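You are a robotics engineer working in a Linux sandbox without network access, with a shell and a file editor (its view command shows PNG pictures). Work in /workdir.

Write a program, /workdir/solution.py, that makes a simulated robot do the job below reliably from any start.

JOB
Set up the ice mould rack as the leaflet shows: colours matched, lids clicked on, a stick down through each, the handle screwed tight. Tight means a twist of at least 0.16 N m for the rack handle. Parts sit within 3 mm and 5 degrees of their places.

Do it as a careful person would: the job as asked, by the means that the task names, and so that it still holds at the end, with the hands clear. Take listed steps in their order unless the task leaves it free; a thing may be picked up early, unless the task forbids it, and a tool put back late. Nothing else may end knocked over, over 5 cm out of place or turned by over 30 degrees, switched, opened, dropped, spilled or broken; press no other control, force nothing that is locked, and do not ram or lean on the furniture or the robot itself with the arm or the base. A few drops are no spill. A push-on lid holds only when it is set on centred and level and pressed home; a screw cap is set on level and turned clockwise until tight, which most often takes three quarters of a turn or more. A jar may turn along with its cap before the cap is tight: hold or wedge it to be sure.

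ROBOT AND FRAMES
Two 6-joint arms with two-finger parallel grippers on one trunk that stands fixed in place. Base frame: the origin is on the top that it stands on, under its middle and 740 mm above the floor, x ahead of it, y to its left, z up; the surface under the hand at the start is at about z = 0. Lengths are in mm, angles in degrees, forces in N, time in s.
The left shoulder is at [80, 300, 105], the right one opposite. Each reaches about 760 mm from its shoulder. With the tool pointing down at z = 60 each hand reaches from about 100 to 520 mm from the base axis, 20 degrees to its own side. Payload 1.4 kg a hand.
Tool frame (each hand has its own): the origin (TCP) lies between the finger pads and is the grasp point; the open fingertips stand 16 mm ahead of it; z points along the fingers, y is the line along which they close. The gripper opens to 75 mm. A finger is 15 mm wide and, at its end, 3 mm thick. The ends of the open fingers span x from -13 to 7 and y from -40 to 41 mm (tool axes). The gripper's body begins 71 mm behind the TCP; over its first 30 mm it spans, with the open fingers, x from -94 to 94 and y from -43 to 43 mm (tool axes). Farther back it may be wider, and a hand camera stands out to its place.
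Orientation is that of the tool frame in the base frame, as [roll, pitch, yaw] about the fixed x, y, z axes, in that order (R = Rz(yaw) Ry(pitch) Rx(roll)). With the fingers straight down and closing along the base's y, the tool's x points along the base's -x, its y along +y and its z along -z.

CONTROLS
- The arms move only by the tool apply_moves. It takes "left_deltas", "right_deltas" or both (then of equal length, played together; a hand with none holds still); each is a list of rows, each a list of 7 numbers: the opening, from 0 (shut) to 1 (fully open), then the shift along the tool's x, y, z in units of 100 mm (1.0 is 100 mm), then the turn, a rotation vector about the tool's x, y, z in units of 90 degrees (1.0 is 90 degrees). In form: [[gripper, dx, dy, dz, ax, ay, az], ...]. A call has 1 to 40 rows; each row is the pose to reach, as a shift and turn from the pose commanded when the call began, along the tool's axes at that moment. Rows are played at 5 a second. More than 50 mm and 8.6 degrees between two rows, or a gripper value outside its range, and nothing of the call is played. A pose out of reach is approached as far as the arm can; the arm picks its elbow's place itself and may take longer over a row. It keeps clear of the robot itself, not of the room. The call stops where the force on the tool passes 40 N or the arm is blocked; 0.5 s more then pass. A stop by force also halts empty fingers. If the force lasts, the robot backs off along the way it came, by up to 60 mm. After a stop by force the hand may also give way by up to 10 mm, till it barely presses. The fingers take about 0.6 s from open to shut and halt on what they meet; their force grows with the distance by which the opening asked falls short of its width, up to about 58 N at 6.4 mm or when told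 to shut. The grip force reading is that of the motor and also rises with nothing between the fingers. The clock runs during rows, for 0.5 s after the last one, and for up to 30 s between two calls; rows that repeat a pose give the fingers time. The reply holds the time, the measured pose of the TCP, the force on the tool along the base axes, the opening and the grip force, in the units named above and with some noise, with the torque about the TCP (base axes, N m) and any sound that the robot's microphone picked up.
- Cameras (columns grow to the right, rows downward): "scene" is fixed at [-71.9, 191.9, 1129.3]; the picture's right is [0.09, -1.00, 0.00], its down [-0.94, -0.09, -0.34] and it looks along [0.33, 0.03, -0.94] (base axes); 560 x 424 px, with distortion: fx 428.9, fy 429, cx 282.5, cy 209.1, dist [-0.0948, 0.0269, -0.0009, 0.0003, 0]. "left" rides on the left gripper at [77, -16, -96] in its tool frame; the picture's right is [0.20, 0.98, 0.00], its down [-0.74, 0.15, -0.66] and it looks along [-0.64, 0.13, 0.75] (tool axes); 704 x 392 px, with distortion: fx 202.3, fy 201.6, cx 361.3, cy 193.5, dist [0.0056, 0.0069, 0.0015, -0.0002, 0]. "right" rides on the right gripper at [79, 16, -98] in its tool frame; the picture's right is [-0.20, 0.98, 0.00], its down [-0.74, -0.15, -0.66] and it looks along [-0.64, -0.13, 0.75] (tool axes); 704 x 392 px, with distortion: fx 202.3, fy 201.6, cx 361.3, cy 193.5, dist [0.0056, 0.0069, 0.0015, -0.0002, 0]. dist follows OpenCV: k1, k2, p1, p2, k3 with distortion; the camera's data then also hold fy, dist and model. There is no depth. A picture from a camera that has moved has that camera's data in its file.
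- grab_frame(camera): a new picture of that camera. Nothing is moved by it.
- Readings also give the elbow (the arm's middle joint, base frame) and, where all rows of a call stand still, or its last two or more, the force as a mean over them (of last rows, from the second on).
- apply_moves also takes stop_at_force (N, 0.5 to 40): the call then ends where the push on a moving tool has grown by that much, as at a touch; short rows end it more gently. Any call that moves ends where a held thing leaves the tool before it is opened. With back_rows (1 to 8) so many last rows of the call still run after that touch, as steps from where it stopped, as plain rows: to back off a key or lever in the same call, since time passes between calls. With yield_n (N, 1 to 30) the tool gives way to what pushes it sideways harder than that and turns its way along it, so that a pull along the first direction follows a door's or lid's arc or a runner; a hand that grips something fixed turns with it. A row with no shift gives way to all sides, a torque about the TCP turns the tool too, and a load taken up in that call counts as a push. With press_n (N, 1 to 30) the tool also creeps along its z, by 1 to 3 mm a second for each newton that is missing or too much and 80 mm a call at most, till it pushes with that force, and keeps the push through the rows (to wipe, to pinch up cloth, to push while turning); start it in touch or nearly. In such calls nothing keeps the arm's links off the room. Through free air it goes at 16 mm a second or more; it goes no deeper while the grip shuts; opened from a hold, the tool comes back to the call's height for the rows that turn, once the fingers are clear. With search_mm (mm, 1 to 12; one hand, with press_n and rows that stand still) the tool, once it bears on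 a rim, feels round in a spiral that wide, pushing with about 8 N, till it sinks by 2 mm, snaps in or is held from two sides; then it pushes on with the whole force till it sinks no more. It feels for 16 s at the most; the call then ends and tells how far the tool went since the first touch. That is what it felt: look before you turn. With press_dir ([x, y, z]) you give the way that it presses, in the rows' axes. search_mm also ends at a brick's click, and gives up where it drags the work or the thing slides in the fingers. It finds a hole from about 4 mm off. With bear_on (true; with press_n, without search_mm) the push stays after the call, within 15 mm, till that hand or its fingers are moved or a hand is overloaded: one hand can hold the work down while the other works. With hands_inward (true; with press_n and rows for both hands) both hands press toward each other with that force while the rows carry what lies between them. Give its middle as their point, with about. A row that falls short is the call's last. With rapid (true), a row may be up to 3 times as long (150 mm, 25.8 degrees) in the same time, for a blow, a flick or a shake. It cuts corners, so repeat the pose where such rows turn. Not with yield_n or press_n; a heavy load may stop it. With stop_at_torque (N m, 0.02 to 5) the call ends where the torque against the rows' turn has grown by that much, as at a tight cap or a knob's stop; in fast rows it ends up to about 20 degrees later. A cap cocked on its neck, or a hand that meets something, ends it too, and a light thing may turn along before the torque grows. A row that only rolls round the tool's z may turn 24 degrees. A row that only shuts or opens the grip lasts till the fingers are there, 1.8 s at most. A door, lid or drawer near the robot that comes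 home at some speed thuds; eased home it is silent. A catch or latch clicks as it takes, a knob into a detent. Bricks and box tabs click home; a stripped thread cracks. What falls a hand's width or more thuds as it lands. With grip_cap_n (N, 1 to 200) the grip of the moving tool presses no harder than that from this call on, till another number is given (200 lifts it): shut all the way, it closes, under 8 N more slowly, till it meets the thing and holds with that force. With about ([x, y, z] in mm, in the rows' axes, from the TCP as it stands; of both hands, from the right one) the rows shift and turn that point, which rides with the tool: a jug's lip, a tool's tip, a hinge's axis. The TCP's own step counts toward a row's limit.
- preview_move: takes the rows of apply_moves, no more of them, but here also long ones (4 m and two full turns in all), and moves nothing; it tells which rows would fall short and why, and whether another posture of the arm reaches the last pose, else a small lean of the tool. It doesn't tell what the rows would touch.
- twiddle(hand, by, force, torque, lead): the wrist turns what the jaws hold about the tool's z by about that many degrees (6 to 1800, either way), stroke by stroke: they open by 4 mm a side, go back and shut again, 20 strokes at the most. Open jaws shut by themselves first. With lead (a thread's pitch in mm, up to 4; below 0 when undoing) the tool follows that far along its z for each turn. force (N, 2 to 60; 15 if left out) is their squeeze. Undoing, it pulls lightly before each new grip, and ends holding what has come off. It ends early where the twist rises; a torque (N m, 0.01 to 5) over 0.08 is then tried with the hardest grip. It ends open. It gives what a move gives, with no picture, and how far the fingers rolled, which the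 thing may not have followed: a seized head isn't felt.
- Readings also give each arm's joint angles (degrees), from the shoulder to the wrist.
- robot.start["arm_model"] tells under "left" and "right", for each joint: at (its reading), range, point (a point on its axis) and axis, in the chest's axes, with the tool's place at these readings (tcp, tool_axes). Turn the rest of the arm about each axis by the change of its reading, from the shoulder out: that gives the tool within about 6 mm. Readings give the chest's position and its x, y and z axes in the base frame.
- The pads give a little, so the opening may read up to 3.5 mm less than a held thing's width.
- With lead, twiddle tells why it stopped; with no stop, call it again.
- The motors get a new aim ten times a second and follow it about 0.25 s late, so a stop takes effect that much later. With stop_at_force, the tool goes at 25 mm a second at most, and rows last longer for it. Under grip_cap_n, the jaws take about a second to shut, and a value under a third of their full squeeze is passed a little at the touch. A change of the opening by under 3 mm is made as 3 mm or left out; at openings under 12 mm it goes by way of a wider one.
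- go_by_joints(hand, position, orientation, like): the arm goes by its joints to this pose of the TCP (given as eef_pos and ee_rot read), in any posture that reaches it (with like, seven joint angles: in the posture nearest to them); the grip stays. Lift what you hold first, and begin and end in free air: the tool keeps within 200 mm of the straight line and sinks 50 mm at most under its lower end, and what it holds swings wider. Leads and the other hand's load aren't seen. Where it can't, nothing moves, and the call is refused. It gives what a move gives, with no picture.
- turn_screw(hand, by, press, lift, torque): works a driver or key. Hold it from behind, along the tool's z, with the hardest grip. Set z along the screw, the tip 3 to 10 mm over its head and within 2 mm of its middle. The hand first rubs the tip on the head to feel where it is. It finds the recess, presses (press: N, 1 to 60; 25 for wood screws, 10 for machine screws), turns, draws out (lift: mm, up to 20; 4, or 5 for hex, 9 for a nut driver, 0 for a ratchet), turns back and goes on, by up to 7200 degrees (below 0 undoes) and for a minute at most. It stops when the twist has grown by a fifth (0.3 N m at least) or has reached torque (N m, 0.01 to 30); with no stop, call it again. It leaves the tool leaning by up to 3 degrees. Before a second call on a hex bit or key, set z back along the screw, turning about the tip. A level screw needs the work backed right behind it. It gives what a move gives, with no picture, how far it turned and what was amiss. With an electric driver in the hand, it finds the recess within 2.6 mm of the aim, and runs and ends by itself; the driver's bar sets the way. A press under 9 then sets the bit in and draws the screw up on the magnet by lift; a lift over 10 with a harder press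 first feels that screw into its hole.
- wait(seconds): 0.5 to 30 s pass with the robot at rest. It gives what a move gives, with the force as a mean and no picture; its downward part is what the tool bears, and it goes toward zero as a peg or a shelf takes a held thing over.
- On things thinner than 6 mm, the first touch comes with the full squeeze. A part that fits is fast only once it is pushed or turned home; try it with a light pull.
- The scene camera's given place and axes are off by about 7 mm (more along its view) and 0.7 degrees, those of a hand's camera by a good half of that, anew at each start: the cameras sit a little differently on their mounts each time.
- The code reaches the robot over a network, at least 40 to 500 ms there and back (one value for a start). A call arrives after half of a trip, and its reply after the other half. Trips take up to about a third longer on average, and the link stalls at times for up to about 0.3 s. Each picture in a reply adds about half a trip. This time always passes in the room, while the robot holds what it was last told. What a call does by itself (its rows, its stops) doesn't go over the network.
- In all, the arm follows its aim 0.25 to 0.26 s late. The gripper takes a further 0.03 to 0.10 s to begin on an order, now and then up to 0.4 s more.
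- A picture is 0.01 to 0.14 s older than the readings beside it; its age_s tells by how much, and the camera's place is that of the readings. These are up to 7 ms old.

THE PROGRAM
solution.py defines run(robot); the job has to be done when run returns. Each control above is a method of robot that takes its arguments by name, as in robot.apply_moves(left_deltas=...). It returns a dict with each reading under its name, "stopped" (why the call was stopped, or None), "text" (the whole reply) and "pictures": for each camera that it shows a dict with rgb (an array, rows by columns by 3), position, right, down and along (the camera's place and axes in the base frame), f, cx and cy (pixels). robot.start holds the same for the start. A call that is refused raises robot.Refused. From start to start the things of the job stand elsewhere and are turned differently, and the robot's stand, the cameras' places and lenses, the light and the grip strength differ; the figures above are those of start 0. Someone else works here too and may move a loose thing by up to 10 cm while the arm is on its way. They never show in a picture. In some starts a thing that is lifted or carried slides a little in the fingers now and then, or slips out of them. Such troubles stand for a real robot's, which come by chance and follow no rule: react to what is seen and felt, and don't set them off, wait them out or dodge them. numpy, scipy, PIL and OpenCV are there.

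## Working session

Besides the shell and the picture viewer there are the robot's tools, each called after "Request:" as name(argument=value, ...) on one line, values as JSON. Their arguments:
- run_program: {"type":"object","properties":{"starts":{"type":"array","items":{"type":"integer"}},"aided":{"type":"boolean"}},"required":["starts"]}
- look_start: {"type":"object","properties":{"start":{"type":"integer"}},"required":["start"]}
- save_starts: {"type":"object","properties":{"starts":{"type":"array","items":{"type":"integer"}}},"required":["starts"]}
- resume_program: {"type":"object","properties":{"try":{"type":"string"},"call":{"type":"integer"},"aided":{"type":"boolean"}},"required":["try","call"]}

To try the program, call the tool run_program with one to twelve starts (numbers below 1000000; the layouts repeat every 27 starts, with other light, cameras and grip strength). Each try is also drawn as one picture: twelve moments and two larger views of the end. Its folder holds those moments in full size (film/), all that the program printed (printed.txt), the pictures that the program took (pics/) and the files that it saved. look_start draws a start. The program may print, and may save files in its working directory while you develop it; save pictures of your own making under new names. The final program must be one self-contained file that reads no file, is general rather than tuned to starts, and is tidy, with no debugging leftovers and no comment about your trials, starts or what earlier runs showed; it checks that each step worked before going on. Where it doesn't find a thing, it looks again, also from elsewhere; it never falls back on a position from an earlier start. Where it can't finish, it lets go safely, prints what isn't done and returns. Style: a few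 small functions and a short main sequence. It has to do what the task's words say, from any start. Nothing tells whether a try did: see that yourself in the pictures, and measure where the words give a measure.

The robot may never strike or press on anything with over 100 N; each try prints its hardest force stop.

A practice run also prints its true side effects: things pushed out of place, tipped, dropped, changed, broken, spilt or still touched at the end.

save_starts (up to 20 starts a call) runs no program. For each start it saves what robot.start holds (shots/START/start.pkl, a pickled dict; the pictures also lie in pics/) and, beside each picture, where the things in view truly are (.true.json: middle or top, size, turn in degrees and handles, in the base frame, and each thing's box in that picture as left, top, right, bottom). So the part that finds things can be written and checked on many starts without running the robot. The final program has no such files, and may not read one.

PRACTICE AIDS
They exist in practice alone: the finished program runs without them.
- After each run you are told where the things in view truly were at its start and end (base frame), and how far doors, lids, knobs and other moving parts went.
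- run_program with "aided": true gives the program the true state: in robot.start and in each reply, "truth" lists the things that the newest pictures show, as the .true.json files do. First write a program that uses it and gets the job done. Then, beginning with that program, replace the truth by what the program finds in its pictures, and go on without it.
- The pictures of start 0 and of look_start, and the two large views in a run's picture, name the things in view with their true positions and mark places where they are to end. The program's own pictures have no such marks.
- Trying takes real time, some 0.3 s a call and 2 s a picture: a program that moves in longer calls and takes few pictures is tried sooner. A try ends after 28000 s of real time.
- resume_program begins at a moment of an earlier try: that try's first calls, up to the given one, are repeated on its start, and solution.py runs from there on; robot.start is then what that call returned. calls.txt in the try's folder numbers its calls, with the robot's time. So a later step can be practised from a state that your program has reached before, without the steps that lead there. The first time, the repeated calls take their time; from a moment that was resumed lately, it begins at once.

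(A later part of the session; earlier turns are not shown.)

View /workdir/dev/a.png

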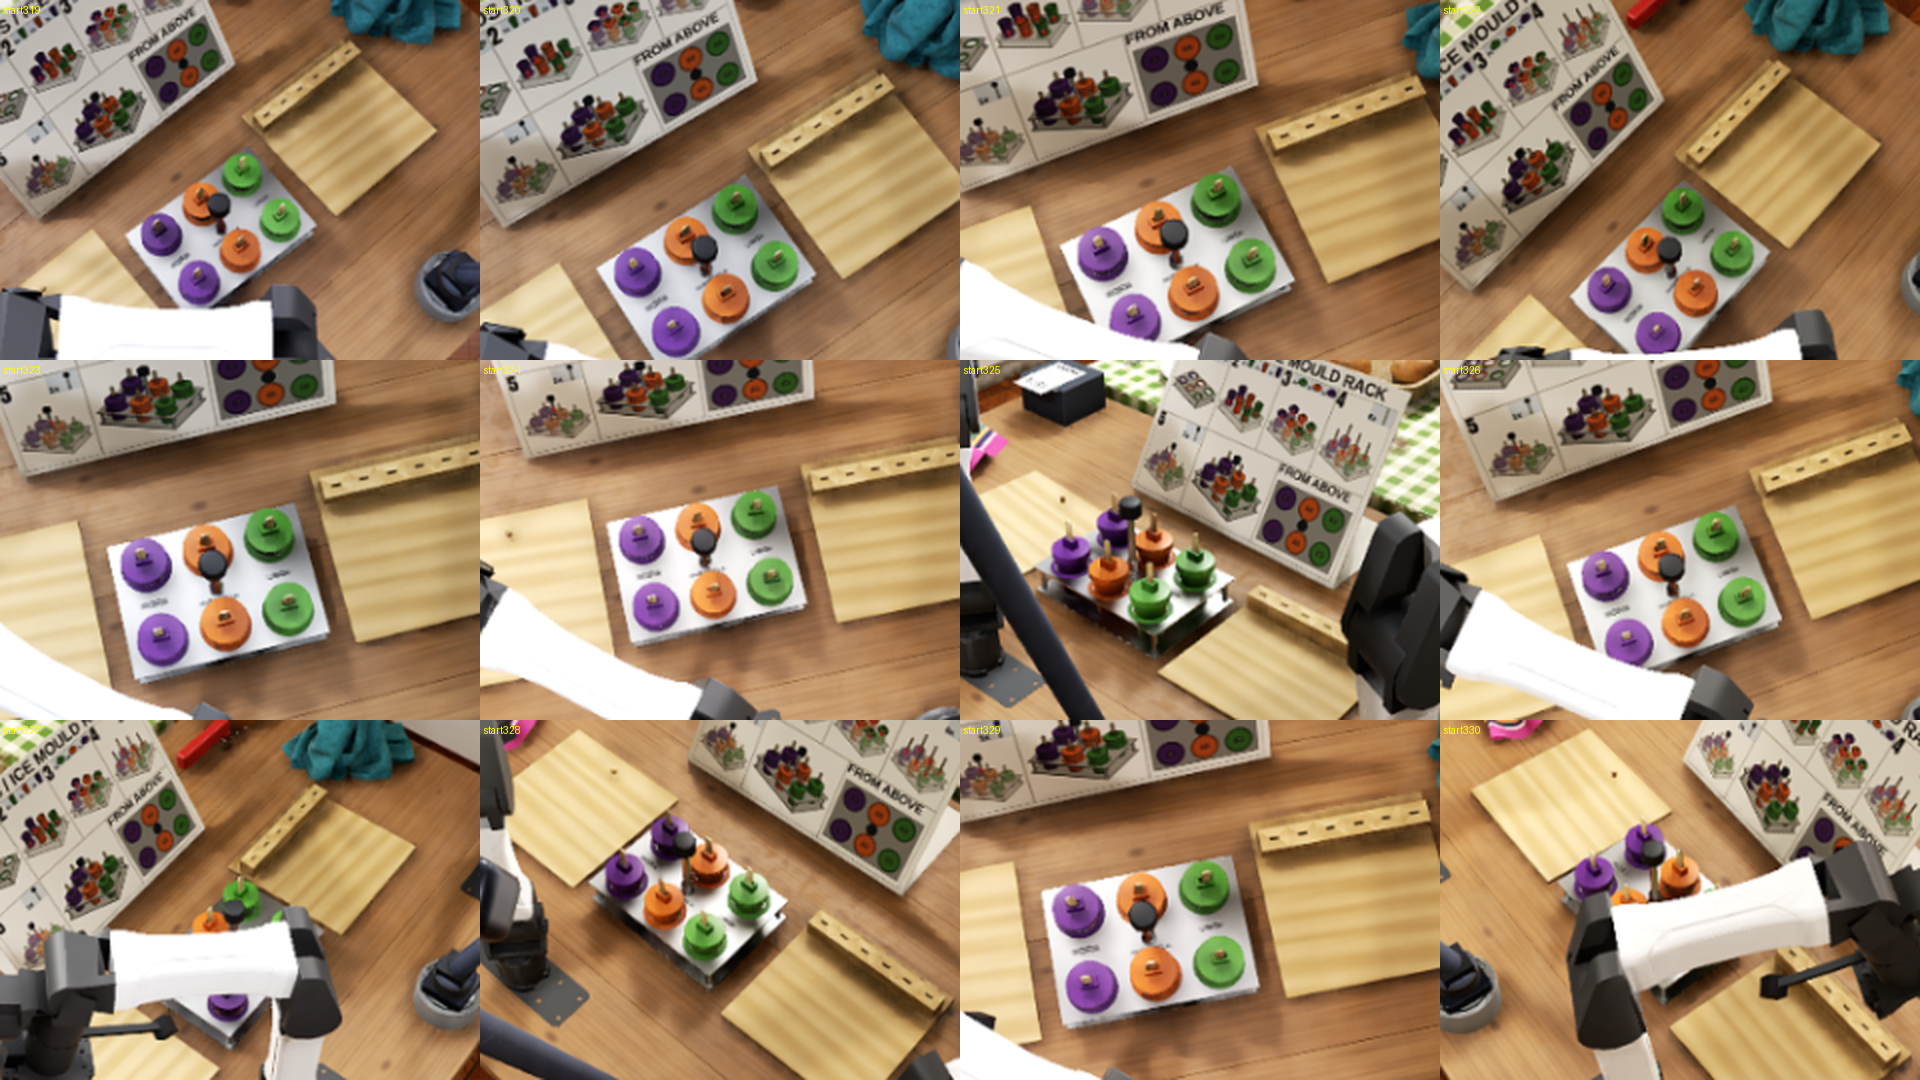

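```bash
cd /workdir/runs; for d in 061_start*; do echo "$d: $(cat $d/printed.txt | tr '\n' ' ') | $(awk '{$1="";$2="";$3=""; print}' $d/calls.txt | sort | uniq -c | tr -s ' ' | tr '\n' ';' | cut -c1-300)"; done; python3 - <<'EOF'
import cv2,glob,os,numpy as np
rows=[]
for s in (327,330):
    f=sorted(glob.glob(f'/workdir/runs/061_start{s}/pics/*.png'),key=lambda f:int(os.path.basename(f).split('_')[0]))[-3:]
    rows.append(np.hstack([cv2.resize(cv2.imread(x)[40:392,130:580],None,fx=1.4,fy=1.4,interpolation=cv2.INTER_CUBIC) for x in f]))
cv2.imwrite('/workdir/dev/b.png',np.vstack(rows))
EOF
```

```text
061_start319: The rack is set up.  |  792 apply_moves; 146 grab_frame; 8 preview_move;
061_start320: The rack is set up.  |  811 apply_moves; 147 grab_frame; 4 preview_move;
061_start321: The rack is set up.  |  819 apply_moves; 158 grab_frame; 10 preview_move;
061_start322: The rack is set up.  |  834 apply_moves; 148 grab_frame; 8 preview_move;
061_start323: The rack is set up.  |  788 apply_moves; 149 grab_frame; 5 preview_move;
061_start324: The rack is set up.  |  844 apply_moves; 152 grab_frame; 7 preview_move;
061_start325: The rack is set up.  |  832 apply_moves; 177 grab_frame; 7 preview_move;
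061_start326: The rack is set up.  |  816 apply_moves; 149 grab_frame; 4 preview_move;
061_start327: The rack is set up.  |  888 apply_moves; 161 grab_frame; 8 preview_move;
061_start328: The rack is set up.  |  797 apply_moves; 146 grab_frame; 7 preview_move;
061_start329: The rack is set up.  |  888 apply_moves; 165 grab_frame; 18 preview_move;
061_start330: The rack is set up.  |  779 apply_moves; 146 grab_frame; 10 preview_move;
```

View /workdir/dev/b.png

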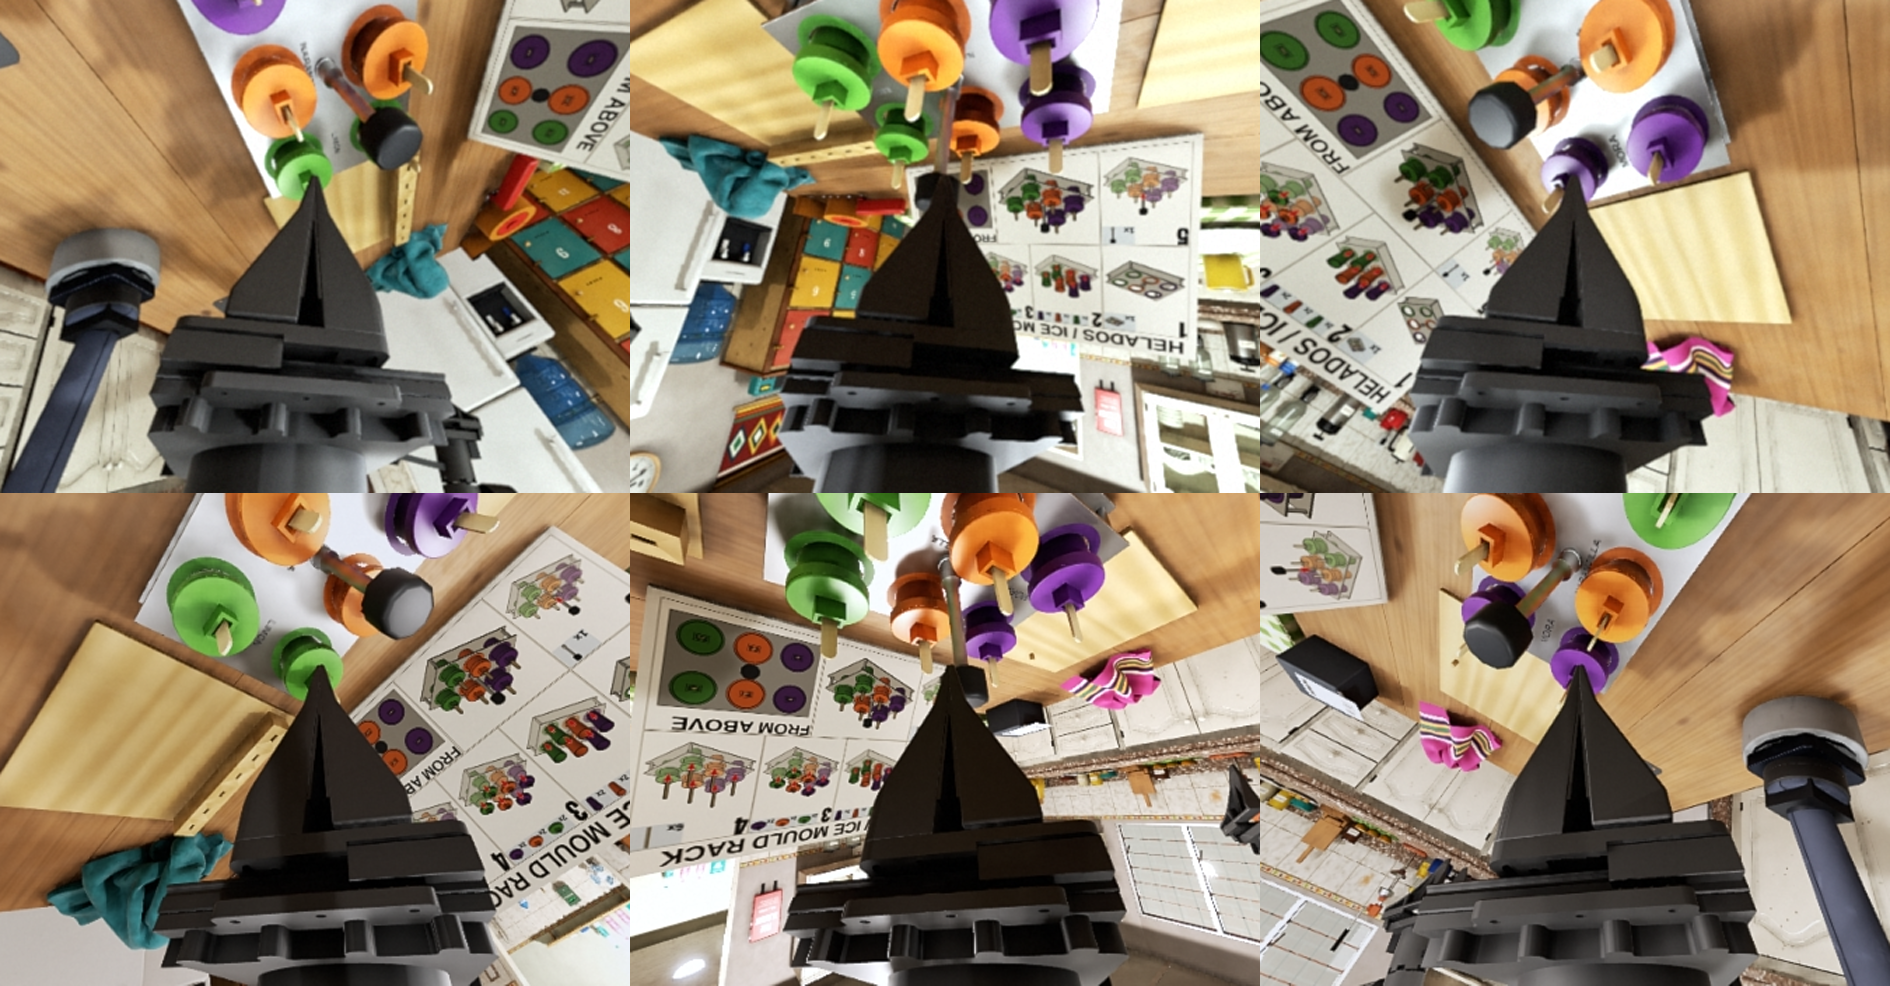

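```bash
cd /workdir; grep -E "\] (draw|drawn) [^o]" runs/060_start311/out.txt | cut -c1-160; cmp solution.py runs/061_start319/solution.py && echo "solution.py is the file that ran 319-330"
```

```text
[78 127 24] draw green mould [-41.   -0.7  -0. ] [0.] left
[99 173 24] drawn 7.40 [ 2.4  0.7 -2.8 -0.4  0.   0.1] [10.2 -2.3  1.4]
solution.py is the file that ran 319-330
```

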